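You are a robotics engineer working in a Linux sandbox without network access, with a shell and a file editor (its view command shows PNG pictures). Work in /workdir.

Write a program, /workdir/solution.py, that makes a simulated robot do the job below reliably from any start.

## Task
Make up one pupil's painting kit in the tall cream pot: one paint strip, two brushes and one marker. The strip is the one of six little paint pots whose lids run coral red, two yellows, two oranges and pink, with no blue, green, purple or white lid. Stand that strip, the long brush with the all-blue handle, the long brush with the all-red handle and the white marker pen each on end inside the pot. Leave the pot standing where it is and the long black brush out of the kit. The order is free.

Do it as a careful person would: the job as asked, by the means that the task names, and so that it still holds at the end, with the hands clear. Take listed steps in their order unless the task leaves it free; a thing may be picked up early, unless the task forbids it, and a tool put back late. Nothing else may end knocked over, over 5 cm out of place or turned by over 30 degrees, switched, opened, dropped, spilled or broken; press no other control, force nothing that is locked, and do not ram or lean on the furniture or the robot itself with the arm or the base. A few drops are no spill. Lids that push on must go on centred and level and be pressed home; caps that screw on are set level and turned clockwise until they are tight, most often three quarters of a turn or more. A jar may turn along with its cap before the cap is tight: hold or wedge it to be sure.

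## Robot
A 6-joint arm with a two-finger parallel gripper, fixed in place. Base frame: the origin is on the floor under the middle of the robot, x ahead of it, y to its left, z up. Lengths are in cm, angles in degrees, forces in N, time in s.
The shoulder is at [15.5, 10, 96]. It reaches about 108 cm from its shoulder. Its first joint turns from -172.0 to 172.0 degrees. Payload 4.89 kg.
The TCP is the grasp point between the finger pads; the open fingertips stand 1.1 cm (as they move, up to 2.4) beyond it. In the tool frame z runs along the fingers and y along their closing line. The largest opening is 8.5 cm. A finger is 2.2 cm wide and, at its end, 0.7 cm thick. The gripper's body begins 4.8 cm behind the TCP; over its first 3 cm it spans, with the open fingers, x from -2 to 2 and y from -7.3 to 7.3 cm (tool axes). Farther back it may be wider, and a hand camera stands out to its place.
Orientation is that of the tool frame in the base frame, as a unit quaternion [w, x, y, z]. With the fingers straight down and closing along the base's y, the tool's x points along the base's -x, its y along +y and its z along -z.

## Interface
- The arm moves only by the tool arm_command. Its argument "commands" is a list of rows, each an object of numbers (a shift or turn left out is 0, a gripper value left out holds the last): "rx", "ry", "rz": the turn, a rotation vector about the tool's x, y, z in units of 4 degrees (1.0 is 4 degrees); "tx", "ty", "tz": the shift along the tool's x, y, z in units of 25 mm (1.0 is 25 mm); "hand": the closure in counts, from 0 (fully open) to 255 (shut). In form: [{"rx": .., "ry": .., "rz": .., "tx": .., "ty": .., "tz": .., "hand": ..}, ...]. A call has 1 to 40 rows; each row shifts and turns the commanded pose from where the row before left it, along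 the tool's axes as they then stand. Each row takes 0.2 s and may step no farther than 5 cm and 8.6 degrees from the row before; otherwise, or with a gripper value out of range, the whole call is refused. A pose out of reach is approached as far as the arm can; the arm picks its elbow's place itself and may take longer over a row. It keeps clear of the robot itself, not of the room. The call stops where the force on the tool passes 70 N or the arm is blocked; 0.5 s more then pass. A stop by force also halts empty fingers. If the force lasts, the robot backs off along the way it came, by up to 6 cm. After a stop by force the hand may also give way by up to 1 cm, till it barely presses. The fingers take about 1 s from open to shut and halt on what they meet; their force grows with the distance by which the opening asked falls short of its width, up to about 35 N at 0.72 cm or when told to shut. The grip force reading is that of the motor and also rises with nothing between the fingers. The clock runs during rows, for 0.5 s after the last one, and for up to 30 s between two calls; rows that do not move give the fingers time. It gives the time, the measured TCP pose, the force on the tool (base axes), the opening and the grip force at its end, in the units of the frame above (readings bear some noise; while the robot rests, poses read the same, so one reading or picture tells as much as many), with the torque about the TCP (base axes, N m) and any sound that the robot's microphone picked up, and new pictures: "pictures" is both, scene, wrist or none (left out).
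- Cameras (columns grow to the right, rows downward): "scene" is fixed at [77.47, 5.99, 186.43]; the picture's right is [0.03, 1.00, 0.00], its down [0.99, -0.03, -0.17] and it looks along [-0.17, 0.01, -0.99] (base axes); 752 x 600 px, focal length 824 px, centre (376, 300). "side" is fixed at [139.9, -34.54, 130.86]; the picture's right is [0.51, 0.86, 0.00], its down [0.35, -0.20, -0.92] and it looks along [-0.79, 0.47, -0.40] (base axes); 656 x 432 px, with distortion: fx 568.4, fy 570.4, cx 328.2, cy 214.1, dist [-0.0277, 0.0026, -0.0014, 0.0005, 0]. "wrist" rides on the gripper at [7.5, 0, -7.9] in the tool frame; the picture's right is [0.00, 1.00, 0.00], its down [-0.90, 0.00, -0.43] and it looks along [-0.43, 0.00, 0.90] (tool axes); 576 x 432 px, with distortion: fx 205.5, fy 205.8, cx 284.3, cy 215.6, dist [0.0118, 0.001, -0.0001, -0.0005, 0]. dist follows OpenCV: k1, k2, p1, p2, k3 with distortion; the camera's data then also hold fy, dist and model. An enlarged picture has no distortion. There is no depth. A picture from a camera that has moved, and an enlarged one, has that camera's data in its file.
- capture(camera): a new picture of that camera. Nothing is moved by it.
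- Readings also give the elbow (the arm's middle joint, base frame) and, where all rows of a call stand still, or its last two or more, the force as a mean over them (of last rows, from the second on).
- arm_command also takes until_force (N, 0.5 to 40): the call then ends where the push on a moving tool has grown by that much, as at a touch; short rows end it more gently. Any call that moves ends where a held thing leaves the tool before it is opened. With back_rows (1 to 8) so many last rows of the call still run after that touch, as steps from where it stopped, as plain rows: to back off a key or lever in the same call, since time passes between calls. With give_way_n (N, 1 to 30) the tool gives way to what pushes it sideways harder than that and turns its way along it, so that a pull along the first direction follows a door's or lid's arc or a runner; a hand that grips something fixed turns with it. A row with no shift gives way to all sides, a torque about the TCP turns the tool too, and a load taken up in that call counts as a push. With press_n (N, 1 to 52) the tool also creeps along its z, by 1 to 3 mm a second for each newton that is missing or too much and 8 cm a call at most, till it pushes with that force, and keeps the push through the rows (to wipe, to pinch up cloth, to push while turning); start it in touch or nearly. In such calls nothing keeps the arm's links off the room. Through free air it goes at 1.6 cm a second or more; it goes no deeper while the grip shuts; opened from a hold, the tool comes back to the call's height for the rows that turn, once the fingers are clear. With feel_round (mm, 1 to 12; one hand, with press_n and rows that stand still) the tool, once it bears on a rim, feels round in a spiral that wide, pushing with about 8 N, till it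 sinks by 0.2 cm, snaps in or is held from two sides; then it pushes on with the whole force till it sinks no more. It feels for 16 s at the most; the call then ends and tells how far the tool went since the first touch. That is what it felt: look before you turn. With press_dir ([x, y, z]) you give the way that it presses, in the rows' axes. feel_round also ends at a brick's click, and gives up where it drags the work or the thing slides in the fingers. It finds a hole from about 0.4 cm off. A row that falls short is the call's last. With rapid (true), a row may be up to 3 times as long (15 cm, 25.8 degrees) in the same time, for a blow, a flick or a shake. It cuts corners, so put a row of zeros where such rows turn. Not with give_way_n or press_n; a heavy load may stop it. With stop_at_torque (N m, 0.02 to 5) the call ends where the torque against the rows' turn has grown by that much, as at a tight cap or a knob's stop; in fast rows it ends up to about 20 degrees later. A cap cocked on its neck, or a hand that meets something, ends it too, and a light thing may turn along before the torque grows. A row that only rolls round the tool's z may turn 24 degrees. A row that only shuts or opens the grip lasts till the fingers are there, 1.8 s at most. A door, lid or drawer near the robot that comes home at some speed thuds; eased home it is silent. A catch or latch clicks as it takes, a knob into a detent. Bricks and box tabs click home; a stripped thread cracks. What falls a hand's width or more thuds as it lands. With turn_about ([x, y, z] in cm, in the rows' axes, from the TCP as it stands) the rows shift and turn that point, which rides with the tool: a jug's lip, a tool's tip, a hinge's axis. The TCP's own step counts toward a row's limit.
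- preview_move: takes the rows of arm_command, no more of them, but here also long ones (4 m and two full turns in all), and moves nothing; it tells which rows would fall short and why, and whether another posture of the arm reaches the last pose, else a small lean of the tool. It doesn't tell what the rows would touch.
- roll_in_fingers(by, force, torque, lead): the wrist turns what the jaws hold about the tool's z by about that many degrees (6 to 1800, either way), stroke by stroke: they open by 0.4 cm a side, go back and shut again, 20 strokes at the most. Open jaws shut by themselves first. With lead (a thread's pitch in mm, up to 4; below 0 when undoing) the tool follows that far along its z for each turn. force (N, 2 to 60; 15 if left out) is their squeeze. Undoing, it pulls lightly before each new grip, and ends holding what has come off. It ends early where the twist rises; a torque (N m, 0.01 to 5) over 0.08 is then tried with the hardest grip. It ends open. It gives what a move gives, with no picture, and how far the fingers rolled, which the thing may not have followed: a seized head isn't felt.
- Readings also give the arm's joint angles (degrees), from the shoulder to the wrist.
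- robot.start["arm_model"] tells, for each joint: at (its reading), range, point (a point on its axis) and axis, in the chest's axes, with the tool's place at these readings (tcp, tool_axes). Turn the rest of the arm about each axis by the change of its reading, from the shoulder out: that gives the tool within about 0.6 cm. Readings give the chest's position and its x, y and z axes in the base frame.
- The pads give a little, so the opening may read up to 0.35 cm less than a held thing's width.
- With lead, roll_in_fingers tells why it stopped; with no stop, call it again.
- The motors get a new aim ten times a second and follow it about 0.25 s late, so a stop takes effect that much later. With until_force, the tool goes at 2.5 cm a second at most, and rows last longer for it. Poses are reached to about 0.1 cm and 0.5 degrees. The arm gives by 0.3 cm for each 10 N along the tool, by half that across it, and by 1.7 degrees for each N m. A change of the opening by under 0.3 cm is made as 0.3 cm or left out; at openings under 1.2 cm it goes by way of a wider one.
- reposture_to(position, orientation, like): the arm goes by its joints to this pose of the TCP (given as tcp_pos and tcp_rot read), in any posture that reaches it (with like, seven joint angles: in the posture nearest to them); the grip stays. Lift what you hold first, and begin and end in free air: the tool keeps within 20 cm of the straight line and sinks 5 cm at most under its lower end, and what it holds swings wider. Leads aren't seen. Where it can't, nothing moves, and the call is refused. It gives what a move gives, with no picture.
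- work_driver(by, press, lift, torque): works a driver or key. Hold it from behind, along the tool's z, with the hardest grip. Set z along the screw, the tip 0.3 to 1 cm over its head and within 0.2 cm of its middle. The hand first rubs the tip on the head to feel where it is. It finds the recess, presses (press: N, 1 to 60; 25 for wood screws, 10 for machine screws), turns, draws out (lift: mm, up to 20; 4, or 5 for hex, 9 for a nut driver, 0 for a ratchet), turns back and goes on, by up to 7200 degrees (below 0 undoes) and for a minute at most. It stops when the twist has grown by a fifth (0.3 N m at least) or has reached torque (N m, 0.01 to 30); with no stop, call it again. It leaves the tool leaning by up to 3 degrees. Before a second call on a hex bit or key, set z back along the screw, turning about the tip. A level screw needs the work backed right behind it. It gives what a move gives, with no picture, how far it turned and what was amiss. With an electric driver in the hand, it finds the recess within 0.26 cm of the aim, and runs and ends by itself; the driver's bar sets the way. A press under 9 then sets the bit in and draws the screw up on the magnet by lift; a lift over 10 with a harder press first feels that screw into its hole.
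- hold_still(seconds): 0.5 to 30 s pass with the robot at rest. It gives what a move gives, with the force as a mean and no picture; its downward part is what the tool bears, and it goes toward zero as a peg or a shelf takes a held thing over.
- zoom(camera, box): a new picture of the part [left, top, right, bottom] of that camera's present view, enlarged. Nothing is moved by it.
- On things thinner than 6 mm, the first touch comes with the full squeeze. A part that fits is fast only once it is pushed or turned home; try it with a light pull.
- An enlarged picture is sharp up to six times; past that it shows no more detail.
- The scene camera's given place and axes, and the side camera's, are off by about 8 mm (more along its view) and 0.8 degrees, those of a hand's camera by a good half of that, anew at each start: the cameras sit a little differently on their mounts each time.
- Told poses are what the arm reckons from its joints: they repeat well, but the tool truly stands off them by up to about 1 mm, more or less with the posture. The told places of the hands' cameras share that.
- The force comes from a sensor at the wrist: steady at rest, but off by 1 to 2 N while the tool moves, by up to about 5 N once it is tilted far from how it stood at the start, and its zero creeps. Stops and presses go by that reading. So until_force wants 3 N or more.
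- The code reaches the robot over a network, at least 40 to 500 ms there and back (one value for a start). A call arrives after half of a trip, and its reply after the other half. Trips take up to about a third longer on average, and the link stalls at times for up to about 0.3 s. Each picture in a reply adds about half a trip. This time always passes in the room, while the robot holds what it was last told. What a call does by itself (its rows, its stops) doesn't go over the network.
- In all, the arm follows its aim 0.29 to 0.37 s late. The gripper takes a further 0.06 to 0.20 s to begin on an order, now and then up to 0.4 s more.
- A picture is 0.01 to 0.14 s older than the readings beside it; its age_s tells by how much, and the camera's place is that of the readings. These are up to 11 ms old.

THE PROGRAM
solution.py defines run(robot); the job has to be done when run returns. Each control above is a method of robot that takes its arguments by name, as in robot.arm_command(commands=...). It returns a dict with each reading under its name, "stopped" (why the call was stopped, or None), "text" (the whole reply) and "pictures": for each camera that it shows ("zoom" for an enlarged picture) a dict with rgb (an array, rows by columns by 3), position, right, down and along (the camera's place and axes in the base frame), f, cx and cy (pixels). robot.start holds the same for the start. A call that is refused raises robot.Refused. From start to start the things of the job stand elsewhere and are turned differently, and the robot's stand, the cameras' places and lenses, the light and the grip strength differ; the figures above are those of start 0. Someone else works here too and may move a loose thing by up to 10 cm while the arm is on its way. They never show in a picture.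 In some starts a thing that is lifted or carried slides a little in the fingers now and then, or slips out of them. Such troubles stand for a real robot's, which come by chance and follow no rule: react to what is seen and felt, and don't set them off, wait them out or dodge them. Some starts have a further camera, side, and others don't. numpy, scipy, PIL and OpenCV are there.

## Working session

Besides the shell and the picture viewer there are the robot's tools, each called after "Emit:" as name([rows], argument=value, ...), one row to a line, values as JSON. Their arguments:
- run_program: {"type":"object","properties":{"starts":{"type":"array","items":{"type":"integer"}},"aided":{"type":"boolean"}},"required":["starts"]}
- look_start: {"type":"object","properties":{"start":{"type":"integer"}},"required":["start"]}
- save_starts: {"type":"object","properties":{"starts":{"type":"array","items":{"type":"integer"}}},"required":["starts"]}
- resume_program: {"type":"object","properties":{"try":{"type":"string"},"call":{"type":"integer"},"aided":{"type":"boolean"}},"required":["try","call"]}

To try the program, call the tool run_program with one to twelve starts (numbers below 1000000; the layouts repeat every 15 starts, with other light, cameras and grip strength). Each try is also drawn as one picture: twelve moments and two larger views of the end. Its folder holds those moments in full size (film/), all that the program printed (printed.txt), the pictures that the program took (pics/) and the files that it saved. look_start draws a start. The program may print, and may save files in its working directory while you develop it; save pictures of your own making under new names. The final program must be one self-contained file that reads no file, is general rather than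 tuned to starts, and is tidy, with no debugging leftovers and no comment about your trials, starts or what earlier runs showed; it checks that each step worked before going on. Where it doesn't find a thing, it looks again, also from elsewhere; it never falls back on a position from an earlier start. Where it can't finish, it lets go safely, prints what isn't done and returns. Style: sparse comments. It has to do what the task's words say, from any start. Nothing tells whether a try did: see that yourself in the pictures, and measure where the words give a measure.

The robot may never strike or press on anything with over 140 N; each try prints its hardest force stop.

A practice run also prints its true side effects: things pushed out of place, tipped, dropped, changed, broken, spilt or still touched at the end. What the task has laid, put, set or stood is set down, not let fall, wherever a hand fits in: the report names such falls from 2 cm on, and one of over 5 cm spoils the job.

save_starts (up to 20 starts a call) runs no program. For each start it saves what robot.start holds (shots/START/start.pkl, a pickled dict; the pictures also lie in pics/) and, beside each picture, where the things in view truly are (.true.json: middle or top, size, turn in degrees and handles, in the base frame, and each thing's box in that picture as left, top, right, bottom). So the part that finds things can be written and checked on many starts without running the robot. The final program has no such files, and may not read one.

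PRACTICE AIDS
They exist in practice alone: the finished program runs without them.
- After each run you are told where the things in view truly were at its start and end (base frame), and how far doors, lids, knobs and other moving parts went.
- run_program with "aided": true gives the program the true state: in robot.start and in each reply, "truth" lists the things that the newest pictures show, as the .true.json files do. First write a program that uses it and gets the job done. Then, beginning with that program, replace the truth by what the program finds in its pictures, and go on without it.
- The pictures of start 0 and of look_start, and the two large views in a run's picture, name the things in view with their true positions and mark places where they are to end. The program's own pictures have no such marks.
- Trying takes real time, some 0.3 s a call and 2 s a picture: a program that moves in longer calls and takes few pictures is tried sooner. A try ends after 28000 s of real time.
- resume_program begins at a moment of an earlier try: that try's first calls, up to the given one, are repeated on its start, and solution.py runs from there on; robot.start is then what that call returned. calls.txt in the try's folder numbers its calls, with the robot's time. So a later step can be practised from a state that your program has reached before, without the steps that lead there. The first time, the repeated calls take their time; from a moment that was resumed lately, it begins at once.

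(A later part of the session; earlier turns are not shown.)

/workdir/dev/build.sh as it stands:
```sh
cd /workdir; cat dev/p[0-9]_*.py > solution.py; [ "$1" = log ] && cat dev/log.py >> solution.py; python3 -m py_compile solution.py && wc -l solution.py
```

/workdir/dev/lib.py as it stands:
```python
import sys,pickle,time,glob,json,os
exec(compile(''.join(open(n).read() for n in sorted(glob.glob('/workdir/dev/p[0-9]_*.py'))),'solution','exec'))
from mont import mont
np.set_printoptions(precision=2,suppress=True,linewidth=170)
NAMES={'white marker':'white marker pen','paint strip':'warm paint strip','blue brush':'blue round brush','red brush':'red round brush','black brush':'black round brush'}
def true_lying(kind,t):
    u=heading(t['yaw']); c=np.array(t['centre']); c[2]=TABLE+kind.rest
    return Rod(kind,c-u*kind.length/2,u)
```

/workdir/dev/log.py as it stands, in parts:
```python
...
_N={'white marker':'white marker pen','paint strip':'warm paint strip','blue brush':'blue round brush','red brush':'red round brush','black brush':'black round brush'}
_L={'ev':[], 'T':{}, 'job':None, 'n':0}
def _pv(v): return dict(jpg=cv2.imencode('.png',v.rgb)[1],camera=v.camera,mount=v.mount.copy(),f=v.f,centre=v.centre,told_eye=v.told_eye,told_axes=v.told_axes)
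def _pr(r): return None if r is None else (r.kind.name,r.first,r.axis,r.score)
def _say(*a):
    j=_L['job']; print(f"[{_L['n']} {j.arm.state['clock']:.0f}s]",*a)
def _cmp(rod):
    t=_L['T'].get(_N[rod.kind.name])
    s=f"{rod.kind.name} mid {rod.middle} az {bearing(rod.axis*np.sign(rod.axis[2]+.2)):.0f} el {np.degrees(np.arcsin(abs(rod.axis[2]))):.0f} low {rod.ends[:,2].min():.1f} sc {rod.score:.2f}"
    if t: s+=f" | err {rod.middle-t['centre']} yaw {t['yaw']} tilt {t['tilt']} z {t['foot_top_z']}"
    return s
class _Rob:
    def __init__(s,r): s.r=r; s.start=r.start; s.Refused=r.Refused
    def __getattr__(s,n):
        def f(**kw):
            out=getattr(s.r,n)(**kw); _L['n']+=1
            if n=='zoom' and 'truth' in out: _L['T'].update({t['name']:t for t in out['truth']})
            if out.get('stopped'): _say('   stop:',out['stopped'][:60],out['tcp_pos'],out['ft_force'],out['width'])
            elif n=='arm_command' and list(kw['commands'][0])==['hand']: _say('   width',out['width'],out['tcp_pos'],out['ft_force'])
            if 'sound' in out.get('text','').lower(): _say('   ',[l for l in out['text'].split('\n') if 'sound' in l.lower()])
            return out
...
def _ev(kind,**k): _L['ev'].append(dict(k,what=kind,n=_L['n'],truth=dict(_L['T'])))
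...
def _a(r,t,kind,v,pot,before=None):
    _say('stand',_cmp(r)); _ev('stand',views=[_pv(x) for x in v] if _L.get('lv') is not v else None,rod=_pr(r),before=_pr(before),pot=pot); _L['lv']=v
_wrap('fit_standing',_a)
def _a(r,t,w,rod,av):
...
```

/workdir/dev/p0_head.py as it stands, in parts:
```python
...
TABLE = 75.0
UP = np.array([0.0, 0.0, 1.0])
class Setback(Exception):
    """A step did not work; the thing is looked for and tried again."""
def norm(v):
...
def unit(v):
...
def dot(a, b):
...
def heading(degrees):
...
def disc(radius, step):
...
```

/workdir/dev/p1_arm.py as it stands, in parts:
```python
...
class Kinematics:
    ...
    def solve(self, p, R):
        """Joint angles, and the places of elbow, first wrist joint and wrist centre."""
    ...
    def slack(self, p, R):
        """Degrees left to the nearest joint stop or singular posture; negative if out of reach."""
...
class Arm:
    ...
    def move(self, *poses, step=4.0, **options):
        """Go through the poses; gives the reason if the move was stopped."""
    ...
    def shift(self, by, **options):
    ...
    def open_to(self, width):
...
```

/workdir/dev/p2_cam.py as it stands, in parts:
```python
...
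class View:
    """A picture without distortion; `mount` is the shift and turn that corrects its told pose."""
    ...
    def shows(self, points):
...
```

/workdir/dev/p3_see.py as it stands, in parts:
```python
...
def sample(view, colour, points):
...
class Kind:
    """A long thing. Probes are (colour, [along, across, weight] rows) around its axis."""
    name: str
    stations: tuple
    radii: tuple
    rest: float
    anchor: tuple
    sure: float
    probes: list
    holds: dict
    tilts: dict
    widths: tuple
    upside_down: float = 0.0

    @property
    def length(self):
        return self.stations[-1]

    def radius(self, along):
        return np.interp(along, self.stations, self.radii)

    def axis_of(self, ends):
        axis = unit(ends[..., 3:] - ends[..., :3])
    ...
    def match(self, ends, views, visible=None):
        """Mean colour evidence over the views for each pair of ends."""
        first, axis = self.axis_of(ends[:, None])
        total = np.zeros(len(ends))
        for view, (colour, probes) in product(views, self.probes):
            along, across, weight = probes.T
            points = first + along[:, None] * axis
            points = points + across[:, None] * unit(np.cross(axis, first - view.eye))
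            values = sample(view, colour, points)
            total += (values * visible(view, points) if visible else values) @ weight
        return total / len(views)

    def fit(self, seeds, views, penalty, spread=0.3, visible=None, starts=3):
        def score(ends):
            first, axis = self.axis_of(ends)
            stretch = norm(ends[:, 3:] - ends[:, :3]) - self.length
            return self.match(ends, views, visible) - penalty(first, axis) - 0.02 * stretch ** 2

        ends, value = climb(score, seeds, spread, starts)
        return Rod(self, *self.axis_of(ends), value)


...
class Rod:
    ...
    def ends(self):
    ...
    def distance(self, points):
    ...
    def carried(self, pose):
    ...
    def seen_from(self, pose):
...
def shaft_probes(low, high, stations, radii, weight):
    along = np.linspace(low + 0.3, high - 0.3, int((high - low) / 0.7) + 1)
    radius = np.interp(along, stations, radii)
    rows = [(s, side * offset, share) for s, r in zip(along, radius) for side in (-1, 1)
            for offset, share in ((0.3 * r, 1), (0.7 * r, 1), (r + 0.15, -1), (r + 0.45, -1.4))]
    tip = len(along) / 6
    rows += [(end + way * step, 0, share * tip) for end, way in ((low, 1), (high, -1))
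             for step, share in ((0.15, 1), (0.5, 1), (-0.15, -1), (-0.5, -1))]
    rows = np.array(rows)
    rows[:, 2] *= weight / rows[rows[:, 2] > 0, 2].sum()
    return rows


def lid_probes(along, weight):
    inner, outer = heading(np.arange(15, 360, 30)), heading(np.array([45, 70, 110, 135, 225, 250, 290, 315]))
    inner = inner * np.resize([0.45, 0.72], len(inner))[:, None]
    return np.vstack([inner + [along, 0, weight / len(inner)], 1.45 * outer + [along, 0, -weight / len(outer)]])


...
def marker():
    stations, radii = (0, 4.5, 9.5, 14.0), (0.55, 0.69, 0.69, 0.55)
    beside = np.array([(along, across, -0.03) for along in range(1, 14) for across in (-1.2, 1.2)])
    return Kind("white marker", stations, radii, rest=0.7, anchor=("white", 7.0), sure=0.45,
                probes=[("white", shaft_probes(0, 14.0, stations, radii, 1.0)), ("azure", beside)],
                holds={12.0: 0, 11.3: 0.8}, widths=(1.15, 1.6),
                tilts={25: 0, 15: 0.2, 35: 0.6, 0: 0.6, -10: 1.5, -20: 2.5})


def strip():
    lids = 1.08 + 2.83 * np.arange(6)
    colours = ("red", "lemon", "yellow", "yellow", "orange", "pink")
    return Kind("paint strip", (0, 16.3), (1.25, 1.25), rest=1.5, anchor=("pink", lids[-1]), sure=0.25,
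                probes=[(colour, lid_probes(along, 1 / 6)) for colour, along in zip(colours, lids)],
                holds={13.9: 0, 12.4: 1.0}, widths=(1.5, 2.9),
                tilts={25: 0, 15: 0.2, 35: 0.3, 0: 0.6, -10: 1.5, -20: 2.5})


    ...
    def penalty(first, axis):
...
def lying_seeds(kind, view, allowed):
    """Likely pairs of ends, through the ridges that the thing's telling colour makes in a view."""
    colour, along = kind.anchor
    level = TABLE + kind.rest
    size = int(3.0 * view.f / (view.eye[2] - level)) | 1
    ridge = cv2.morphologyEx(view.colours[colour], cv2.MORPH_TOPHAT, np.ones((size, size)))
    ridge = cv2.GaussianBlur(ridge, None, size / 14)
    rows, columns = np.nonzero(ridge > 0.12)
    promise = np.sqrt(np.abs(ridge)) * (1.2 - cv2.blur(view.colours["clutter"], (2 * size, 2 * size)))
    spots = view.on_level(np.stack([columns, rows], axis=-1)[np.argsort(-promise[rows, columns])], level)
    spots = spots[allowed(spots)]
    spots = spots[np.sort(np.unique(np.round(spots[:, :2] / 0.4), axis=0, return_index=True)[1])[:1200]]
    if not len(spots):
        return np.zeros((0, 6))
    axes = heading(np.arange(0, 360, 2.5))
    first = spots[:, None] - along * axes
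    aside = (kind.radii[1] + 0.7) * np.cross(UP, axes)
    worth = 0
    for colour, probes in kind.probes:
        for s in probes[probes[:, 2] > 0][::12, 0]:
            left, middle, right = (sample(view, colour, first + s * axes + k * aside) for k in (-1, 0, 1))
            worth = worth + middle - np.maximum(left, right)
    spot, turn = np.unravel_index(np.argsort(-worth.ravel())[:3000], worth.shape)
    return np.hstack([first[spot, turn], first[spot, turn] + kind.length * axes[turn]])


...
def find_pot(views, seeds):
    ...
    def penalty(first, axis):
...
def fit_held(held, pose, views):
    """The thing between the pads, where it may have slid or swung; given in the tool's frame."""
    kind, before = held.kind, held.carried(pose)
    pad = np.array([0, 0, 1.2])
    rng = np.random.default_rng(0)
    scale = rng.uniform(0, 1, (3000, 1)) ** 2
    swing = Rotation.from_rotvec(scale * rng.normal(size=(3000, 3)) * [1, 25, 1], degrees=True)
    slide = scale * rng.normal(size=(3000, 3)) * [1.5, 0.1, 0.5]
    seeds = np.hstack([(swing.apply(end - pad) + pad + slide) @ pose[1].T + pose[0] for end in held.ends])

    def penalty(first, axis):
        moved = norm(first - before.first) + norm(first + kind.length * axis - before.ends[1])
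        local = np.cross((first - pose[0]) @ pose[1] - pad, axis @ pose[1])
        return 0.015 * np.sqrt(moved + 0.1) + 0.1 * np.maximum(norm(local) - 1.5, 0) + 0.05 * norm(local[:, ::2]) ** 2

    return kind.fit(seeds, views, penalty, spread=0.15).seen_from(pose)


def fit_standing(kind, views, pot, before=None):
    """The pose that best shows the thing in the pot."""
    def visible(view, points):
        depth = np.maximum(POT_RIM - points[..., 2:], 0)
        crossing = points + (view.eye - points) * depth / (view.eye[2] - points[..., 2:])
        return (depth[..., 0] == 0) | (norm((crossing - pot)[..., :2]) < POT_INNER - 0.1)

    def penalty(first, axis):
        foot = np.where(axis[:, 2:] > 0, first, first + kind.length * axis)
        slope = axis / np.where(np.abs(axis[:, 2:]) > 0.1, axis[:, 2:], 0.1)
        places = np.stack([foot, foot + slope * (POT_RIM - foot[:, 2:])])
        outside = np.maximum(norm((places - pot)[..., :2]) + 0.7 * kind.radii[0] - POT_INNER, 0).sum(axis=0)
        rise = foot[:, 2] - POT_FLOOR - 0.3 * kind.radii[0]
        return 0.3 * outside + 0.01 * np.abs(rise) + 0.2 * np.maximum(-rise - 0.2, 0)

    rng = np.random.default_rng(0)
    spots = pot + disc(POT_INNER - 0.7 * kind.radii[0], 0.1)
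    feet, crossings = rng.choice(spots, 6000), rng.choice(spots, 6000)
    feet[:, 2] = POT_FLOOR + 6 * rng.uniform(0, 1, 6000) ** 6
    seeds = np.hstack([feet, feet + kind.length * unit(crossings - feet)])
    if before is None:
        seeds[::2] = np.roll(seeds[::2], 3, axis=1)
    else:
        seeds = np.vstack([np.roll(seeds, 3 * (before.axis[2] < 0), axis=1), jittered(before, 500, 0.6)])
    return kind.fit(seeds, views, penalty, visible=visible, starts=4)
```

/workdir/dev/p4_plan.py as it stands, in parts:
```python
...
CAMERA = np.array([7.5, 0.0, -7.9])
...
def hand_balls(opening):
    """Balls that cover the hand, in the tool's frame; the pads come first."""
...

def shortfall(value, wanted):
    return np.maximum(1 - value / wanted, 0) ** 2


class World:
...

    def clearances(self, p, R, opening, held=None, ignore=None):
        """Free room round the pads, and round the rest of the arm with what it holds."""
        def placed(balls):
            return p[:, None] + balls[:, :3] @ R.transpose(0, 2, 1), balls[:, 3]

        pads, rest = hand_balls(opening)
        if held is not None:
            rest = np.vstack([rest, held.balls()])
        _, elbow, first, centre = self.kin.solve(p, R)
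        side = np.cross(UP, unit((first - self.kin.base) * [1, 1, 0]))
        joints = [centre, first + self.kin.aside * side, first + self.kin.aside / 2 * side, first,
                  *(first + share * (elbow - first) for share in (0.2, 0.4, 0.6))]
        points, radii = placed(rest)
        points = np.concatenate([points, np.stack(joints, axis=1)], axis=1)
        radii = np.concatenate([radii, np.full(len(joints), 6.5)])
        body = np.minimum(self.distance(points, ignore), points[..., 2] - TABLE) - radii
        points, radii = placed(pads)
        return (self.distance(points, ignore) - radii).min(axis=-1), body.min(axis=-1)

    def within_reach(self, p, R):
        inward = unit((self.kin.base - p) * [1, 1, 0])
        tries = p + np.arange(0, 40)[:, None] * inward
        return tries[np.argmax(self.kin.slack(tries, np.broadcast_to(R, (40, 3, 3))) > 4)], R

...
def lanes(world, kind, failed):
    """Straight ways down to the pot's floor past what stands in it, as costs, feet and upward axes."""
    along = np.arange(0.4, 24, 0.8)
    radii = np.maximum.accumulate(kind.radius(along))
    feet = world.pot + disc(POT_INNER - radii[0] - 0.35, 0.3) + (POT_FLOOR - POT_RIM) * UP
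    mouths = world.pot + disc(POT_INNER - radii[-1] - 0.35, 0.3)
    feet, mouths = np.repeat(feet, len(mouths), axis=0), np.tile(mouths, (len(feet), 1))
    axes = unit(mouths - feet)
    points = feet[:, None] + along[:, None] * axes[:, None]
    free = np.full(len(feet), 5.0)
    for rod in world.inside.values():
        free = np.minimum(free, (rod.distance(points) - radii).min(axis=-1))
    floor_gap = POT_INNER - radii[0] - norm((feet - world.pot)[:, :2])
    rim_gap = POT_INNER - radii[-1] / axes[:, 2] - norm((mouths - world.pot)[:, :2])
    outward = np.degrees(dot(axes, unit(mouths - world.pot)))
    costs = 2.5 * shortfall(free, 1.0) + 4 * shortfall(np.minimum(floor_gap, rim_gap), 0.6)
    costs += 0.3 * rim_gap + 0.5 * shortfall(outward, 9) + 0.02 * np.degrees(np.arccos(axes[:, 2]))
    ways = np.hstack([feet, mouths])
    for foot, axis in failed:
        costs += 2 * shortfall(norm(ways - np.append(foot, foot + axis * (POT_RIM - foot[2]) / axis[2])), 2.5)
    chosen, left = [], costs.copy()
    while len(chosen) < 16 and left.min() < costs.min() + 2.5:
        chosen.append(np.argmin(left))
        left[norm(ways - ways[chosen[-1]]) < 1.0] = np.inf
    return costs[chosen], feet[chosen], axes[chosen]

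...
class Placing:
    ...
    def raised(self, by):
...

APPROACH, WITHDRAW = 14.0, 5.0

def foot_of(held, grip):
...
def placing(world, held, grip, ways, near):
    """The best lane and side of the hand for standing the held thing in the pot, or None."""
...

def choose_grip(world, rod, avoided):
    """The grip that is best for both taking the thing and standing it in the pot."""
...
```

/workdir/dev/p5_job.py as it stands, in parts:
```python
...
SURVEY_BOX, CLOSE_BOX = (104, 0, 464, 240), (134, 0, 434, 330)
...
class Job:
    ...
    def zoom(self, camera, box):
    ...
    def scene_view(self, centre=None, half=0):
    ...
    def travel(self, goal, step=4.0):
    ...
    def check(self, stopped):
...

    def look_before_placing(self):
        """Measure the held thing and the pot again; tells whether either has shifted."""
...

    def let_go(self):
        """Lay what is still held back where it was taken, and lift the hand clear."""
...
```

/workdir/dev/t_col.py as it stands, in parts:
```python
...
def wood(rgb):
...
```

```bash
cd /workdir; python3 - <<'E'
import re
def sub(path,a,b,n=1):
    s=open(path).read(); assert s.count(a)>=1,(path,a); open(path,'w').write(s.replace(a,b) if n==0 else s.replace(a,b,n))
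P='dev/p3_see.py'
sub(P,'''    """A long thing. Probes are (colour, [along, across, weight] rows) around its axis."""''',
'''    """A long thing, known by colour probes round its outline.

    A probe lies `along` the axis, and `across` and `ahead` of that point in the picture;
    `cap` is the radius of an end face, which shows the more the thing points at the camera.
    """''')
sub(P,'''    upside_down: float = 0.0
''','''    upside_down: float = 0.0
    face: float = 0.0
''')
sub(P,'''            along, across, weight = probes.T
            points = first + along[:, None] * axis
            points = points + across[:, None] * unit(np.cross(axis, first - view.eye))
''','''            along, across, ahead, cap, weight = probes.T
            points = first + along[:, None] * axis
            ray, side = unit(points - view.eye), unit(np.cross(axis, first - view.eye))
            ahead = ahead + cap * np.abs(dot(axis, ray))
            points = points + across[:, None] * side + ahead[..., None] * np.cross(ray, side)
''')
sub(P,'''    def fit(self, seeds, views, penalty, spread=0.3, visible=None, starts=3):
        def score(ends):
            first, axis = self.axis_of(ends)
            stretch = norm(ends[:, 3:] - ends[:, :3]) - self.length
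            return self.match(ends, views, visible) - penalty(first, axis) - 0.02 * stretch ** 2
''','''    def fit(self, seeds, views, penalty, facing=UP, spread=0.3, visible=None, starts=3):
        def score(ends):
            stretch = norm(ends[:, 3:] - ends[:, :3]) - self.length
            evidence = self.match(ends + np.tile(self.face * facing, 2), views, visible)
            return evidence - penalty(*self.axis_of(ends)) - 0.02 * stretch ** 2
''')
sub(P,'''    rows = [(s, side * offset, share) for s, r in zip(along, radius) for side in (-1, 1)
            for offset, share in ((0.3 * r, 1), (0.7 * r, 1), (r + 0.15, -1), (r + 0.45, -1.4))]
    tip = len(along) / 6
    rows += [(end + way * step, 0, share * tip) for end, way in ((low, 1), (high, -1))
             for step, share in ((0.15, 1), (0.5, 1), (-0.15, -1), (-0.5, -1))]
    rows = np.array(rows)
    rows[:, 2] *= weight / rows[rows[:, 2] > 0, 2].sum()
''','''    rows = [(s, side * offset, 0, 0, share) for s, r in zip(along, radius) for side in (-1, 1)
            for offset, share in ((0.3 * r, 1), (0.7 * r, 1), (r + 0.15, -1), (r + 0.45, -1.4))]
    caps = {stations[0]: radii[0], stations[-1]: radii[-1]}
    rows += [(end, 0, way * step, way * caps.get(end, 0), share * len(along) / 6)
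             for end, way in ((low, -1), (high, 1)) for step, share in ((-0.15, 1), (-0.5, 1), (0.15, -1), (0.5, -1))]
    rows = np.array(rows)
    rows[:, -1] *= weight / rows[rows[:, -1] > 0, -1].sum()
''')
sub(P,'''    inner, outer = heading(np.arange(15, 360, 30)), heading(np.array([45, 70, 110, 135, 225, 250, 290, 315]))
    inner = inner * np.resize([0.45, 0.72], len(inner))[:, None]
    return np.vstack([inner + [along, 0, weight / len(inner)], 1.45 * outer + [along, 0, -weight / len(outer)]])
''','''    rings = ((0.45, range(15, 360, 60), 1 / 12), (0.72, range(45, 360, 60), 1 / 12),
             (1.45, (45, 70, 110, 135, 225, 250, 290, 315), -1 / 8))
    return np.array([(along, radius * np.sin(turn), radius * np.cos(turn), 0, share * weight)
                     for radius, turns, share in rings for turn in np.radians(turns)])
''')
sub(P,'(along, across, -0.03)','(along, across, 0, 0, -0.03)')
sub(P,'rest=1.5, anchor=("pink", lids[-1]), sure=0.25,','rest=0.8, face=0.6, anchor=("pink", lids[-1]), sure=0.25,')
sub(P,'probes[probes[:, 2] > 0][::12, 0]','probes[probes[:, -1] > 0][::12, 0]')
sub(P,'''    return kind.fit(seeds, views, penalty, spread=0.15).seen_from(pose)''','''    facing = -unit(pose[1][:, 2] - held.axis[2] * before.axis)
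    return kind.fit(seeds, views, penalty, facing, spread=0.15).seen_from(pose)''')
sub(P,'return kind.fit(seeds, views, penalty, visible=visible, starts=4)','return kind.fit(seeds, views, penalty, 0 * UP, visible=visible, starts=4)')

P='dev/p4_plan.py'
s=open(P).read()
a=s.index('    def clearances('); b=s.index('    def within_reach')
s=s[:a]+'''    def arm_balls(self, p, R):
        """Balls that cover wrist and forearm, the forearm's last."""
        _, elbow, first, centre = self.kin.solve(p, R)
        side = self.kin.aside * np.cross(UP, unit((first - self.kin.base) * [1, 1, 0]))
        spots = [centre, first + side, first + side / 2, *(first + k / 6 * (elbow - first) for k in range(6))]
        return np.pad(np.stack(spots, axis=1), ((0, 0), (0, 0), (0, 1)), constant_values=6.5)

    def clearances(self, p, R, opening, held=None, ignore=None):
        """Free room round the pads, and round the rest of the arm with what it holds."""
        pads, rest = hand_balls(opening)
        if held is not None:
            rest = np.vstack([rest, held.balls()])
        arm, pads = self.arm_balls(p, R), placed(pads, p, R)
        balls = np.concatenate([placed(rest, p, R), arm], axis=1)
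        body = np.minimum(self.distance(balls[..., :3], ignore), balls[..., 2] - TABLE) - balls[..., 3]
        own = norm(arm[:, -6:, :3] - (p + R @ CAMERA)[:, None]) - 9
        return ((self.distance(pads[..., :3], ignore) - pads[..., 3]).min(axis=-1),
                np.minimum(body.min(axis=-1), own.min(axis=-1)))

'''+s[b:]
s=s.replace('''def shortfall(''','''def placed(balls, p, R):
    centres = p[:, None] + balls[:, :3] @ R.transpose(0, 2, 1)
    return np.concatenate([centres, np.broadcast_to(balls[:, 3:], centres[..., :1].shape)], axis=-1)


def shortfall(''')
s=s.replace('APPROACH, WITHDRAW = 14.0, 5.0','APPROACH, WITHDRAW = 17.0, 5.0').replace('shortfall(outward, 9)','shortfall(outward, 12)')
s=s.replace('''def choose_grip(''','''def showing(world, held, grip, plan, scene):
    """A pose near the pot in which the scene camera sees the held thing's lower part against bare wood."""
    pitches = np.arange(-15, 50, 15)
    shifts = disc(16, 4) + 4 * UP
    p = np.tile(plan.raised(APPROACH)[0] + shifts, (len(pitches), 1))
    R = plan.pose[1] @ Rotation.from_euler("y", grip.camera * pitches[:, None], degrees=True).as_matrix()
    R = np.repeat(R, len(shifts), axis=0)
    spots = foot_of(held, grip) + np.arange(-1.5, 9, 1.5)[:, None] * grip.foot * held.axis
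    spots = p[:, None] + spots @ R.transpose(0, 2, 1)
    rays = unit(spots - scene.eye)
    balls = np.concatenate([placed(np.vstack(hand_balls(held.kind.widths[1])), p, R), world.arm_balls(p, R)], axis=1)
    gaps = norm(np.cross(balls[:, None, :, :3] - spots[:, :, None], rays[:, :, None])) - balls[:, None, :, 3]
    axes = R @ held.axis
    costs = 3 * np.minimum(shortfall(gaps.min(axis=-1), 1.5), 1).mean(axis=-1)
    costs += 2 * dot(np.cross(axes, R[..., 1]), rays[:, 0]) ** 2 + 2 * shortfall(norm(np.cross(axes, rays[:, 0])), 0.5)
    costs += sum(sample(scene, "clutter", spots + shift).mean(axis=-1) for shift in disc(1.5, 1.5))
    costs += 5 * ~scene.shows(spots).all(axis=-1) + 0.02 * norm(p - plan.pose[0])
    costs += 20 * shortfall(np.minimum(*world.clearances(p, R, held.kind.widths[1], held)), 3)
    costs += 20 * shortfall(world.kin.slack(p, R), 6)
    return p[np.argmin(costs)], R[np.argmin(costs)]


def choose_grip(''')
open(P,'w').write(s)

P='dev/p5_job.py'
s=open(P).read()
a=s.index('    def look_before_placing('); b=s.index('    def let_go')
s=s[:a]+'''    def measure_held(self):
        pose = self.arm.pose
        views = [self.zoom("wrist", CLOSE_BOX), self.scene_view(self.held.carried(pose).middle, 14)]
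        held = fit_held(self.held, pose, views)
        if held.score > 0.5 * held.kind.sure:
            self.held = held

    def pot_has_moved(self):
        world = self.world
        views = [self.zoom("wrist", CLOSE_BOX), self.scene_view(world.pot, 20)]
        centre, score = find_pot(views, world.pot + disc(12, 0.25))
        if score < 0.3 or norm(centre - world.pot) < 0.5:
            return False
        for rod in world.inside.values():
            rod.first = rod.first + centre - world.pot
        world.pot = centre
        return True

    def plan_placing(self, grip, failed):
        plan = placing(self.world, self.held, grip, lanes(self.world, self.held.kind, failed), self.arm.pose)
        if plan is None:
            raise Setback("it cannot be brought into the pot as it is held")
        return plan

    def stand(self, grip):
        arm, world, kind = self.arm, self.world, self.held.kind
        failed = []
        for _ in range(8):
            self.travel(showing(world, self.held, grip, self.plan_placing(grip, failed), self.scene), step=3)
            self.measure_held()
            plan = self.plan_placing(grip, failed)
            self.travel(plan.raised(APPROACH), step=2)
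            if self.pot_has_moved():
                continue
            touched = arm.move(plan.raised(2), step=0.4, until_force=3.5)
            touched = touched or arm.move(plan.raised(-2), step=0.15, until_force=3.5)
            self.check(None)
            short = (arm.pose[0] - plan.pose[0]) @ plan.axis
            if touched and short < 0.8 + 0.25 * len(failed):
                self.check(arm.shift(0.1 * plan.axis))
                world.inside[kind] = self.held.carried(arm.pose)
                self.held = None
                arm.open_to(arm.width + 1.4)
                arm.shift(-WITHDRAW * arm.pose[1][:, 2], step=1)
                return
            failed.append((plan.foot, plan.axis))
            self.check(arm.move(plan.raised(APPROACH), step=1))
        raise Setback("it did not get down to the pot's floor")

'''+s[b:]
open(P,'w').write(s)

P='dev/log.py'
sub(P,'''            if 'sound' in''','''            j=_L['job']
            if n=='arm_command' and j is not None and j.held is not None and 'truth' in s.start:
                z=s.r.zoom(camera='wrist',box=[134,0,434,330]); _L['n']+=1; _L['T'].update({t['name']:t for t in z['truth']})
                t={t['name']:t for t in z['truth']}.get(_N[j.held.kind.name]); w,x,y,zz=out['tcp_rot']; R=Rotation.from_quat([x,y,zz,w]).as_matrix()
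                _say('   in hand',(np.array(t['centre'])-out['tcp_pos'])@R if t else None,'est',j.held.middle,'w',out['width'],'z',t and t['foot_top_z'])
                _ev('hand',views=[_pv(View(z['pictures']['zoom'],'wrist',j.mounts['wrist']))],rod=_pr(j.held),pose=(np.array(out['tcp_pos']),R))
            if 'sound' in''')
sub(P,"_say('   width',out['width'],out['tcp_pos'],out['ft_force'])","_say('   width',out['width'],out['tcp_pos'],np.round(out['joint angles']))")
sub(P,'''pot=pot); _L['lv']=v''','''pot=pot); _L['lv']=v
    if _FORCE and before is not None: r.score=max(r.score,1)''')
sub(P,"_L={'ev'","_FORCE=True\n_L={'ev'")
E
python3 - <<'E'
from scipy.spatial.transform import Rotation as R
import numpy as np
# tool with x down (camera=+1), z horizontal: does +pitch about y turn z downward?
x=np.array([0,0,-1.]);z=np.array([1.,0,0]);M=np.stack([x,np.cross(z,x),z],1)
print(M@R.from_euler('y',30,degrees=True).as_matrix())
E
sh dev/build.sh log; cd dev; python3 t_scene.py 0 4
```

```text
[[-0.5        0.         0.8660254]
 [ 0.         1.         0.       ]
 [-0.8660254  0.        -0.5      ]]
1264 solution.pyTraceback (most recent call last):
  File "/workdir/dev/t_scene.py", line 2, in <module>
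    for i in sorted(int(d) for d in os.listdir('shots'))[int(sys.argv[1]):int(sys.argv[2])]:
                                    ~~~~~~~~~~^^^^^^^^^
FileNotFoundError: [Errno 2] No such file or directory: 'shots'
```

```bash
cd /workdir; sed -i 's/pitches = np.arange(-15, 50, 15)/pitches = np.arange(-45, 20, 15)/' dev/p4_plan.py; sh dev/build.sh log; python3 dev/t_scene.py 0 3
```

```text
1264 solution.py
0 whi  0.9 - 0.89/0.23 | pai  1.0 + 0.68/0.02 | blu  1.0 + 0.56/0.04 | red  1.7 + 0.69/0.03 | pot 0.7 1.33/0.23 11807 t=9
1 whi  1.0 + 0.86/0.14 | pai  0.4 + 0.60/0.00 | blu  0.5 + 0.31/0.08 | red  0.8 + 0.49/0.03 | pot 0.3 0.98/0.25 12349 t=9
2 whi  1.2 + 0.83/0.19 | pai  1.3 + 0.68/0.00 | blu  2.0 + 0.35/0.07 | red  2.2 + 0.50/0.03 | pot 1.6 0.89/0.25 10927 t=9
```

Emit:
run_program(starts=[1,2,3,4,5,6], aided=true)

```text
start 1: the program ran to its end; ended at 550 s after 204 calls; force stops 0; side effects: none; picture: runs/007_start1/film.png
truly, at the start (base frame, cm): warm paint strip middle [73.0, 2.5, 75.8], turned 93.0 degrees; brush pot middle [63.6, 21.6, 80.0], turned 96.0 degrees; blue round brush middle [81.0, 33.5, 75.5], turned -135.0 degrees; red round brush middle [78.6, 37.8, 75.5], turned -130.0 degrees; white marker pen middle [84.6, -30.4, 75.7], turned 17.0 degrees; yellow paint lid middle [73.2, 1.1, 76.7], turned to -0.0 degrees (shut 0.0, open 150.0); lemon paint lid middle [73.3, -1.8, 76.7], turned to -0.0 degrees (shut 0.0, open 150.0); amber paint lid middle [73.0, 3.9, 76.7], turned to -0.0 degrees (shut 0.0, open 150.0); coral paint lid middle [73.5, -4.6, 76.7], turned to -0.0 degrees (shut 0.0, open 150.0); orange paint lid middle [72.9, 6.7, 76.7], turned to -0.0 degrees (shut 0.0, open 150.0); pink paint lid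 middle [72.7, 9.6, 76.7], turned to -0.0 degrees (shut 0.0, open 150.0)
truly, at the end (base frame, cm): warm paint strip middle [63.8, 20.9, 83.5], turned 140.0 degrees; brush pot middle [63.6, 21.7, 80.0], turned 96.0 degrees; blue round brush middle [65.1, 19.3, 85.2], turned -22.0 degrees; red round brush middle [63.9, 24.4, 85.9], turned 94.0 degrees; white marker pen middle [65.4, 20.9, 82.6], turned 148.0 degrees; coral paint lid middle [65.1, 20.8, 90.5], turned to -0.0 degrees (shut 0.0, open 150.0); lemon paint lid middle [64.6, 21.2, 87.7], turned to -0.0 degrees (shut 0.0, open 150.0); yellow paint lid middle [64.1, 21.6, 85.0], turned to -0.0 degrees (shut 0.0, open 150.0); amber paint lid middle [63.6, 22.1, 82.2], turned to -0.0 degrees (shut 0.0, open 150.0); orange paint lid middle [63.2, 22.5, 79.5], turned to -0.0 degrees (shut 0.0, open 150.0); pink paint lid middle [62.7, 22.9, 76.7], turned to -0.0 degrees (shut 0.0, open 150.0); sponge middle [57.3, 31.8, 76.6]; leaf canvas block middle [87.0, 14.9, 75.8], turned -47.0 degrees; black round brush middle [75.6, 40.5, 75.5], turned -130.0 degrees; rubber stamp middle [61.5, 44.6, 78.9], turned -45.0 degrees
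truly, parts that move: yellow paint lid turns from 0 (shut) to 150 (open) degrees: -0 at the start, -0 to -0 on the way, -0 at the end; lemon paint lid turns from 0 (shut) to 150 (open) degrees: -0 at the start, -0 to 0.2 on the way, -0 at the end; amber paint lid turns from 0 (shut) to 150 (open) degrees: -0 at the start, -0 to -0 on the way, -0 at the end; coral paint lid turns from 0 (shut) to 150 (open) degrees: -0 at the start, -0 to -0 on the way, -0 at the end; orange paint lid turns from 0 (shut) to 150 (open) degrees: -0 at the start, -0 to -0 on the way, -0 at the end; pink paint lid turns from 0 (shut) to 150 (open) degrees: -0 at the start, -0 to -0 on the way, -0 at the end; ink pad lid turns from 0 (shut) to 175 (open) degrees: 175 at the start, 175 to 175 on the way, 175 at the end
the kit stands in the pot
 cpu 191

start 2: the program ran to its end; ended at 1039 s after 448 calls; force stops 0; side effects: none; picture: runs/007_start2/film.png
truly, at the start (base frame, cm): warm paint strip middle [63.4, -21.7, 75.8], turned -73.0 degrees; brush pot middle [64.0, 12.0, 80.0], turned 101.0 degrees; blue round brush middle [81.7, 28.0, 75.5], turned -130.0 degrees; red round brush middle [70.2, 36.0, 75.5], turned -146.0 degrees; white marker pen middle [87.3, -32.3, 75.7], turned -31.0 degrees; orange paint lid middle [64.6, -25.8, 76.7], turned to -0.0 degrees (shut 0.0, open 150.0); amber paint lid middle [63.8, -23.1, 76.7], turned to -0.0 degrees (shut 0.0, open 150.0); pink paint lid middle [65.4, -28.5, 76.7], turned to -0.0 degrees (shut 0.0, open 150.0); yellow paint lid middle [63.0, -20.4, 76.7], turned to -0.0 degrees (shut 0.0, open 150.0); lemon paint lid middle [62.1, -17.6, 76.7], turned to -0.0 degrees (shut 0.0, open 150.0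); coral paint lid middle [61.3, -14.9, 76.7], turned to -0.0 degrees (shut 0.0, open 150.0)
truly, at the end (base frame, cm): warm paint strip middle [64.9, 12.6, 83.2], turned -16.0 degrees; brush pot middle [63.4, 12.6, 80.0], turned 101.0 degrees; blue round brush middle [64.4, 15.2, 86.1], turned 49.0 degrees; red round brush middle [63.6, 9.8, 85.7], turned -110.0 degrees; white marker pen middle [62.1, 11.2, 82.5], turned -19.0 degrees; pink paint lid middle [66.8, 11.7, 90.0], turned to -0.0 degrees (shut 0.0, open 150.0); orange paint lid middle [65.7, 12.0, 87.4], turned to -0.0 degrees (shut 0.0, open 150.0); amber paint lid middle [64.6, 12.4, 84.8], turned to -0.0 degrees (shut 0.0, open 150.0); yellow paint lid middle [63.5, 12.7, 82.3], turned to -0.0 degrees (shut 0.0, open 150.0); lemon paint lid middle [62.4, 13.0, 79.7], turned to 0.0 degrees (shut 0.0, open 150.0); coral paint lid middle [61.3, 13.3, 77.1], turned to -0.0 degrees (shut 0.0, open 150.0); sponge middle [57.3, 24.8, 76.6]; leaf canvas block middle [87.0, 7.8, 75.8], turned -47.0 degrees; black round brush middle [75.6, 33.5, 75.5], turned -130.0 degrees; rubber stamp middle [61.5, 37.5, 78.9], turned -45.0 degrees
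truly, parts that move: orange paint lid turns from 0 (shut) to 150 (open) degrees: -0 at the start, -0 to -0 on the way, -0 at the end; amber paint lid turns from 0 (shut) to 150 (open) degrees: -0 at the start, -0 to -0 on the way, -0 at the end; pink paint lid turns from 0 (shut) to 150 (open) degrees: -0 at the start, -0 to -0 on the way, -0 at the end; yellow paint lid turns from 0 (shut) to 150 (open) degrees: -0 at the start, -0 to -0 on the way, -0 at the end; lemon paint lid turns from 0 (shut) to 150 (open) degrees: -0 at the start, -0 to -0 on the way, 0 at the end; coral paint lid turns from 0 (shut) to 150 (open) degrees: -0 at the start, -0 to -0 on the way, -0 at the end; ink pad lid turns from 0 (shut) to 175 (open) degrees: 175 at the start, 175 to 175 on the way, 175 at the end
white marker: it did not get down to the pot's floor
the kit stands in the pot
 cpu 291

start 3: the program ran to its end; ended at 652 s after 287 calls; force stops 0; side effects: none; picture: runs/007_start3/film.png
truly, at the start (base frame, cm): warm paint strip middle [65.3, -15.6, 75.8], turned -137.0 degrees; brush pot middle [70.0, 6.5, 80.0], turned 163.0 degrees; blue round brush middle [78.1, 31.5, 75.5], turned -130.0 degrees; red round brush middle [80.9, 26.7, 75.5], turned 39.0 degrees; white marker pen middle [79.6, -16.4, 75.7], turned -135.0 degrees; pink paint lid middle [60.0, -20.4, 76.7], turned to -0.0 degrees (shut 0.0, open 150.0); orange paint lid middle [62.1, -18.4, 76.7], turned to -0.0 degrees (shut 0.0, open 150.0); amber paint lid middle [64.2, -16.5, 76.7], turned to -0.0 degrees (shut 0.0, open 150.0); yellow paint lid middle [66.3, -14.6, 76.7], turned to -0.0 degrees (shut 0.0, open 150.0); lemon paint lid middle [68.3, -12.7, 76.7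], turned to -0.0 degrees (shut 0.0, open 150.0); coral paint lid middle [70.4, -10.8, 76.7], turned to -0.0 degrees (shut 0.0, open 150.0)
truly, at the end (base frame, cm): warm paint strip middle [65.8, 5.7, 83.3], turned -69.0 degrees; brush pot middle [67.2, 4.9, 80.0], turned 176.0 degrees; blue round brush middle [67.8, 2.4, 84.9], turned -89.0 degrees; red round brush middle [71.5, 16.5, 75.4], turned 91.0 degrees; white marker pen middle [67.0, 7.1, 82.6], turned 47.0 degrees; coral paint lid middle [65.6, 8.7, 89.8], turned to 0.0 degrees (shut 0.0, open 150.0); lemon paint lid middle [66.0, 7.6, 87.2], turned to 0.0 degrees (shut 0.0, open 150.0); yellow paint lid middle [66.4, 6.6, 84.6], turned to 0.0 degrees (shut 0.0, open 150.0); amber paint lid middle [66.8, 5.6, 82.0], turned to -0.0 degrees (shut 0.0, open 150.0); orange paint lid middle [67.2, 4.6, 79.3], turned to 0.0 degrees (shut 0.0, open 150.0); pink paint lid middle [67.6, 3.6, 76.7], turned to -0.0 degrees (shut 0.0, open 150.0); leaf canvas block middle [83.4, 11.3, 75.8], turned -47.0 degrees; green jar lid middle [92.6, -10.6, 80.6], turned 0.0 degrees; green paint jar middle [92.6, -10.6, 78.0], turned 0.0 degrees; yellow jar lid middle [100.6, -4.4, 80.6], turned 9.0 degrees; yellow paint jar middle [100.6, -4.4, 78.0], turned 9.0 degrees
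truly, parts that move: pink paint lid turns from 0 (shut) to 150 (open) degrees: -0 at the start, -0 to -0 on the way, -0 at the end; orange paint lid turns from 0 (shut) to 150 (open) degrees: -0 at the start, -0 to -0 on the way, 0 at the end; amber paint lid turns from 0 (shut) to 150 (open) degrees: -0 at the start, -0 to -0 on the way, -0 at the end; yellow paint lid turns from 0 (shut) to 150 (open) degrees: -0 at the start, -0 to -0 on the way, 0 at the end; lemon paint lid turns from 0 (shut) to 150 (open) degrees: -0 at the start, -0 to 0.2 on the way, 0 at the end; coral paint lid turns from 0 (shut) to 150 (open) degrees: -0 at the start, -0 to -0 on the way, 0 at the end; ink pad lid turns from 0 (shut) to 175 (open) degrees: 175 at the start, 175 to 175 on the way, 175 at the end
the kit stands in the pot
 cpu 216

start 4: the program ran to its end; ended at 447 s after 192 calls; force stops 0; side effects: none; picture: runs/007_start4/film.png
truly, at the start (base frame, cm): warm paint strip middle [47.0, -20.0, 75.8], turned -59.0 degrees; brush pot middle [59.4, -20.6, 80.0], turned 64.0 degrees; blue round brush middle [77.5, -18.0, 75.5], turned -175.0 degrees; red round brush middle [89.1, -2.5, 75.5], turned 18.0 degrees; white marker pen middle [40.8, -78.4, 75.7], turned 123.0 degrees; pink paint lid middle [50.5, -26.1, 76.7], turned to -0.0 degrees (shut 0.0, open 150.0); orange paint lid middle [49.1, -23.7, 76.7], turned to -0.0 degrees (shut 0.0, open 150.0); amber paint lid middle [47.7, -21.3, 76.7], turned to -0.0 degrees (shut 0.0, open 150.0); yellow paint lid middle [46.2, -18.8, 76.7], turned to -0.0 degrees (shut 0.0, open 150.0); lemon paint lid middle [44.8, -16.4, 76.7], turned to -0.0 degrees (shut 0.0, open 150.0); sponge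 middle [58.0, -3.0, 76.6]; leaf canvas block middle [67.0, -36.0, 75.8], turned -92.0 degrees; coral paint lid middle [43.3, -14.0, 76.7], turned to -0.0 degrees (shut 0.0, open 150.0); black round brush middle [77.1, -9.8, 75.5], turned -175.0 degrees; rubber stamp middle [70.0, 3.0, 78.9], turned -90.0 degrees; flower canvas block middle [84.0, -37.0, 75.8], turned -87.0 degrees
truly, at the end (base frame, cm): warm paint strip middle [60.8, -22.1, 83.7], turned 79.0 degrees; brush pot middle [59.4, -20.6, 80.0], turned 64.0 degrees; blue round brush middle [60.6, -18.3, 85.0], turned 41.0 degrees; red round brush middle [57.6, -22.0, 85.8], turned -62.0 degrees; white marker pen middle [58.6, -22.3, 82.6], turned -101.0 degrees; coral paint lid middle [60.0, -22.4, 90.8], turned to -0.0 degrees (shut 0.0, open 150.0); lemon paint lid middle [60.1, -22.0, 88.0], turned to -0.0 degrees (shut 0.0, open 150.0); yellow paint lid middle [60.2, -21.6, 85.2], turned to -0.0 degrees (shut 0.0, open 150.0); amber paint lid middle [60.2, -21.3, 82.4], turned to -0.0 degrees (shut 0.0, open 150.0); orange paint lid middle [60.3, -20.9, 79.5], turned to -0.0 degrees (shut 0.0, open 150.0); pink paint lid middle [60.4, -20.5, 76.7], turned to 0.0 degrees (shut 0.0, open 150.0); leaf canvas block middle [67.0, -36.0, 75.8], turned -92.0 degrees; sponge middle [58.0, -3.0, 76.6]; black round brush middle [77.1, -9.8, 75.5], turned -175.0 degrees; flower canvas block middle [84.0, -37.0, 75.8], turned -87.0 degrees; green jar lid middle [58.0, -58.0, 80.6], turned -45.0 degrees
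truly, parts that move: pink paint lid turns from 0 (shut) to 150 (open) degrees: -0 at the start, -0 to -0 on the way, 0 at the end; orange paint lid turns from 0 (shut) to 150 (open) degrees: -0 at the start, -0 to -0 on the way, -0 at the end; amber paint lid turns from 0 (shut) to 150 (open) degrees: -0 at the start, -0 to -0 on the way, -0 at the end; yellow paint lid turns from 0 (shut) to 150 (open) degrees: -0 at the start, -0 to -0 on the way, -0 at the end; lemon paint lid turns from 0 (shut) to 150 (open) degrees: -0 at the start, -0 to -0 on the way, -0 at the end; coral paint lid turns from 0 (shut) to 150 (open) degrees: -0 at the start, -0 to 0.1 on the way, -0 at the end; ink pad lid turns from 0 (shut) to 175 (open) degrees: 175 at the start, 175 to 175 on the way, 175 at the end; dryer switch slides from 0 (shut) to 14 (open) mm: 0 at the start, 0 to 0 on the way, 0 at the end
the kit stands in the pot
 cpu 185

start 5: the program ran to its end; ended at 669 s after 302 calls; force stops 0; side effects: none; picture: runs/007_start5/film.png
truly, at the start (base frame, cm): warm paint strip middle [68.3, -23.7, 75.8], turned 35.0 degrees; brush pot middle [70.1, 2.6, 80.0], turned -47.0 degrees; blue round brush middle [81.7, 28.0, 75.5], turned -130.0 degrees; red round brush middle [78.6, 30.7, 75.5], turned -130.0 degrees; white marker pen middle [78.2, -43.4, 75.7], turned 147.0 degrees; coral paint lid middle [62.5, -27.8, 76.7], turned to -0.0 degrees (shut 0.0, open 150.0); lemon paint lid middle [64.9, -26.2, 76.7], turned to -0.0 degrees (shut 0.0, open 150.0); yellow paint lid middle [67.2, -24.6, 76.7], turned to -0.0 degrees (shut 0.0, open 150.0); amber paint lid middle [69.5, -23.0, 76.7], turned to -0.0 degrees (shut 0.0, open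 150.0); orange paint lid middle [71.8, -21.4, 76.7], turned to -0.0 degrees (shut 0.0, open 150.0); pink paint lid middle [74.2, -19.8, 76.7], turned to -0.0 degrees (shut 0.0, open 150.0)
truly, at the end (base frame, cm): warm paint strip middle [68.7, 3.4, 83.3], turned 112.0 degrees; brush pot middle [70.1, 2.5, 80.0], turned -47.0 degrees; blue round brush middle [72.1, 4.7, 85.7], turned 63.0 degrees; red round brush middle [68.7, 0.3, 85.0], turned -154.0 degrees; white marker pen middle [70.3, 4.5, 82.6], turned 116.0 degrees; pink paint lid middle [67.6, 4.8, 90.2], turned to -0.0 degrees (shut 0.0, open 150.0); orange paint lid middle [67.9, 3.9, 87.5], turned to -0.0 degrees (shut 0.0, open 150.0); amber paint lid middle [68.3, 3.0, 84.9], turned to -0.0 degrees (shut 0.0, open 150.0); yellow paint lid middle [68.7, 2.0, 82.2], turned to -0.0 degrees (shut 0.0, open 150.0); lemon paint lid middle [69.1, 1.1, 79.6], turned to -0.0 degrees (shut 0.0, open 150.0); coral paint lid middle [69.5, 0.2, 76.9], turned to -0.0 degrees (shut 0.0, open 150.0); leaf canvas block middle [87.0, 7.8, 75.8], turned -47.0 degrees; green jar lid middle [96.2, -14.1, 80.6], turned 0.0 degrees; green paint jar middle [96.2, -14.1, 78.0], turned 0.0 degrees; yellow jar lid middle [104.1, -7.9, 80.6], turned 9.0 degrees; yellow paint jar middle [104.1, -7.9, 78.0], turned 9.0 degrees
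truly, parts that move: coral paint lid turns from 0 (shut) to 150 (open) degrees: -0 at the start, -0 to -0 on the way, -0 at the end; lemon paint lid turns from 0 (shut) to 150 (open) degrees: -0 at the start, -0 to -0 on the way, -0 at the end; yellow paint lid turns from 0 (shut) to 150 (open) degrees: -0 at the start, -0 to -0 on the way, -0 at the end; amber paint lid turns from 0 (shut) to 150 (open) degrees: -0 at the start, -0 to -0 on the way, -0 at the end; orange paint lid turns from 0 (shut) to 150 (open) degrees: -0 at the start, -0 to -0 on the way, -0 at the end; pink paint lid turns from 0 (shut) to 150 (open) degrees: -0 at the start, -0 to -0 on the way, -0 at the end; ink pad lid turns from 0 (shut) to 175 (open) degrees: 175 at the start, 175 to 175 on the way, 175 at the end
paint strip: it slipped out of the fingers
paint strip: it slipped out of the fingers
the kit stands in the pot
 cpu 248

start 6: the program ran to its end; ended at 666 s after 270 calls; force stops 0; side effects: none; picture: runs/007_start6/film.png
truly, at the start (base frame, cm): warm paint strip middle [63.6, -14.2, 75.8], turned 29.0 degrees; brush pot middle [70.0, 4.7, 80.0], turned -82.0 degrees; blue round brush middle [78.1, 26.0, 75.5], turned -127.0 degrees; red round brush middle [75.1, 34.2, 75.5], turned -130.0 degrees; white marker pen middle [92.9, -26.9, 75.7], turned 118.0 degrees; coral paint lid middle [57.4, -17.7, 76.7], turned to -0.0 degrees (shut 0.0, open 150.0); lemon paint lid middle [59.9, -16.3, 76.7], turned to -0.0 degrees (shut 0.0, open 150.0); yellow paint lid middle [62.4, -15.0, 76.7], turned to -0.0 degrees (shut 0.0, open 150.0)
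truly, at the end (base frame, cm): warm paint strip middle [69.7, 4.2, 83.4], turned -122.0 degrees; brush pot middle [70.0, 5.1, 80.0], turned -89.0 degrees; blue round brush middle [67.7, 3.5, 85.0], turned -120.0 degrees; red round brush middle [70.6, 7.7, 85.3], turned 29.0 degrees; white marker pen middle [70.6, 2.9, 82.6], turned -1.0 degrees; pink paint lid middle [67.5, 2.4, 90.0], turned to 0.0 degrees (shut 0.0, open 150.0); orange paint lid middle [68.0, 3.2, 87.3], turned to -0.0 degrees (shut 0.0, open 150.0); amber paint lid middle [68.5, 4.0, 84.7], turned to -0.0 degrees (shut 0.0, open 150.0); yellow paint lid middle [69.1, 4.9, 82.0], turned to -0.0 degrees (shut 0.0, open 150.0); lemon paint lid middle [69.6, 5.7, 79.3], turned to -0.0 degrees (shut 0.0, open 150.0); coral paint lid middle [70.1, 6.5, 76.7], turned to 0.0 degrees (shut 0.0, open 150.0); green jar lid middle [92.6, -10.6, 80.6], turned 0.0 degrees; leaf canvas block middle [83.4, 11.3, 75.8], turned -47.0 degrees; green paint jar middle [92.6, -10.6, 78.0], turned 0.0 degrees; yellow jar lid middle [100.6, -4.4, 80.6], turned 9.0 degrees; yellow paint jar middle [100.6, -4.4, 78.0], turned 9.0 degrees
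truly, parts that move: coral paint lid turns from 0 (shut) to 150 (open) degrees: -0 at the start, -0 to -0 on the way, 0 at the end; lemon paint lid turns from 0 (shut) to 150 (open) degrees: -0 at the start, -0 to -0 on the way, -0 at the end; yellow paint lid turns from 0 (shut) to 150 (open) degrees: -0 at the start, -0 to -0 on the way, -0 at the end; pink paint lid turns from 0 (shut) to 150 (open) degrees: -0 at the start, -0 to -0 on the way, 0 at the end; orange paint lid turns from 0 (shut) to 150 (open) degrees: -0 at the start, -0 to -0 on the way, -0 at the end; amber paint lid turns from 0 (shut) to 150 (open) degrees: -0 at the start, -0 to -0 on the way, -0 at the end; ink pad lid turns from 0 (shut) to 175 (open) degrees: 175 at the start, 175 to 175 on the way, 175 at the end
blue brush: it slipped out of the fingers
the kit stands in the pot
 cpu 257
```

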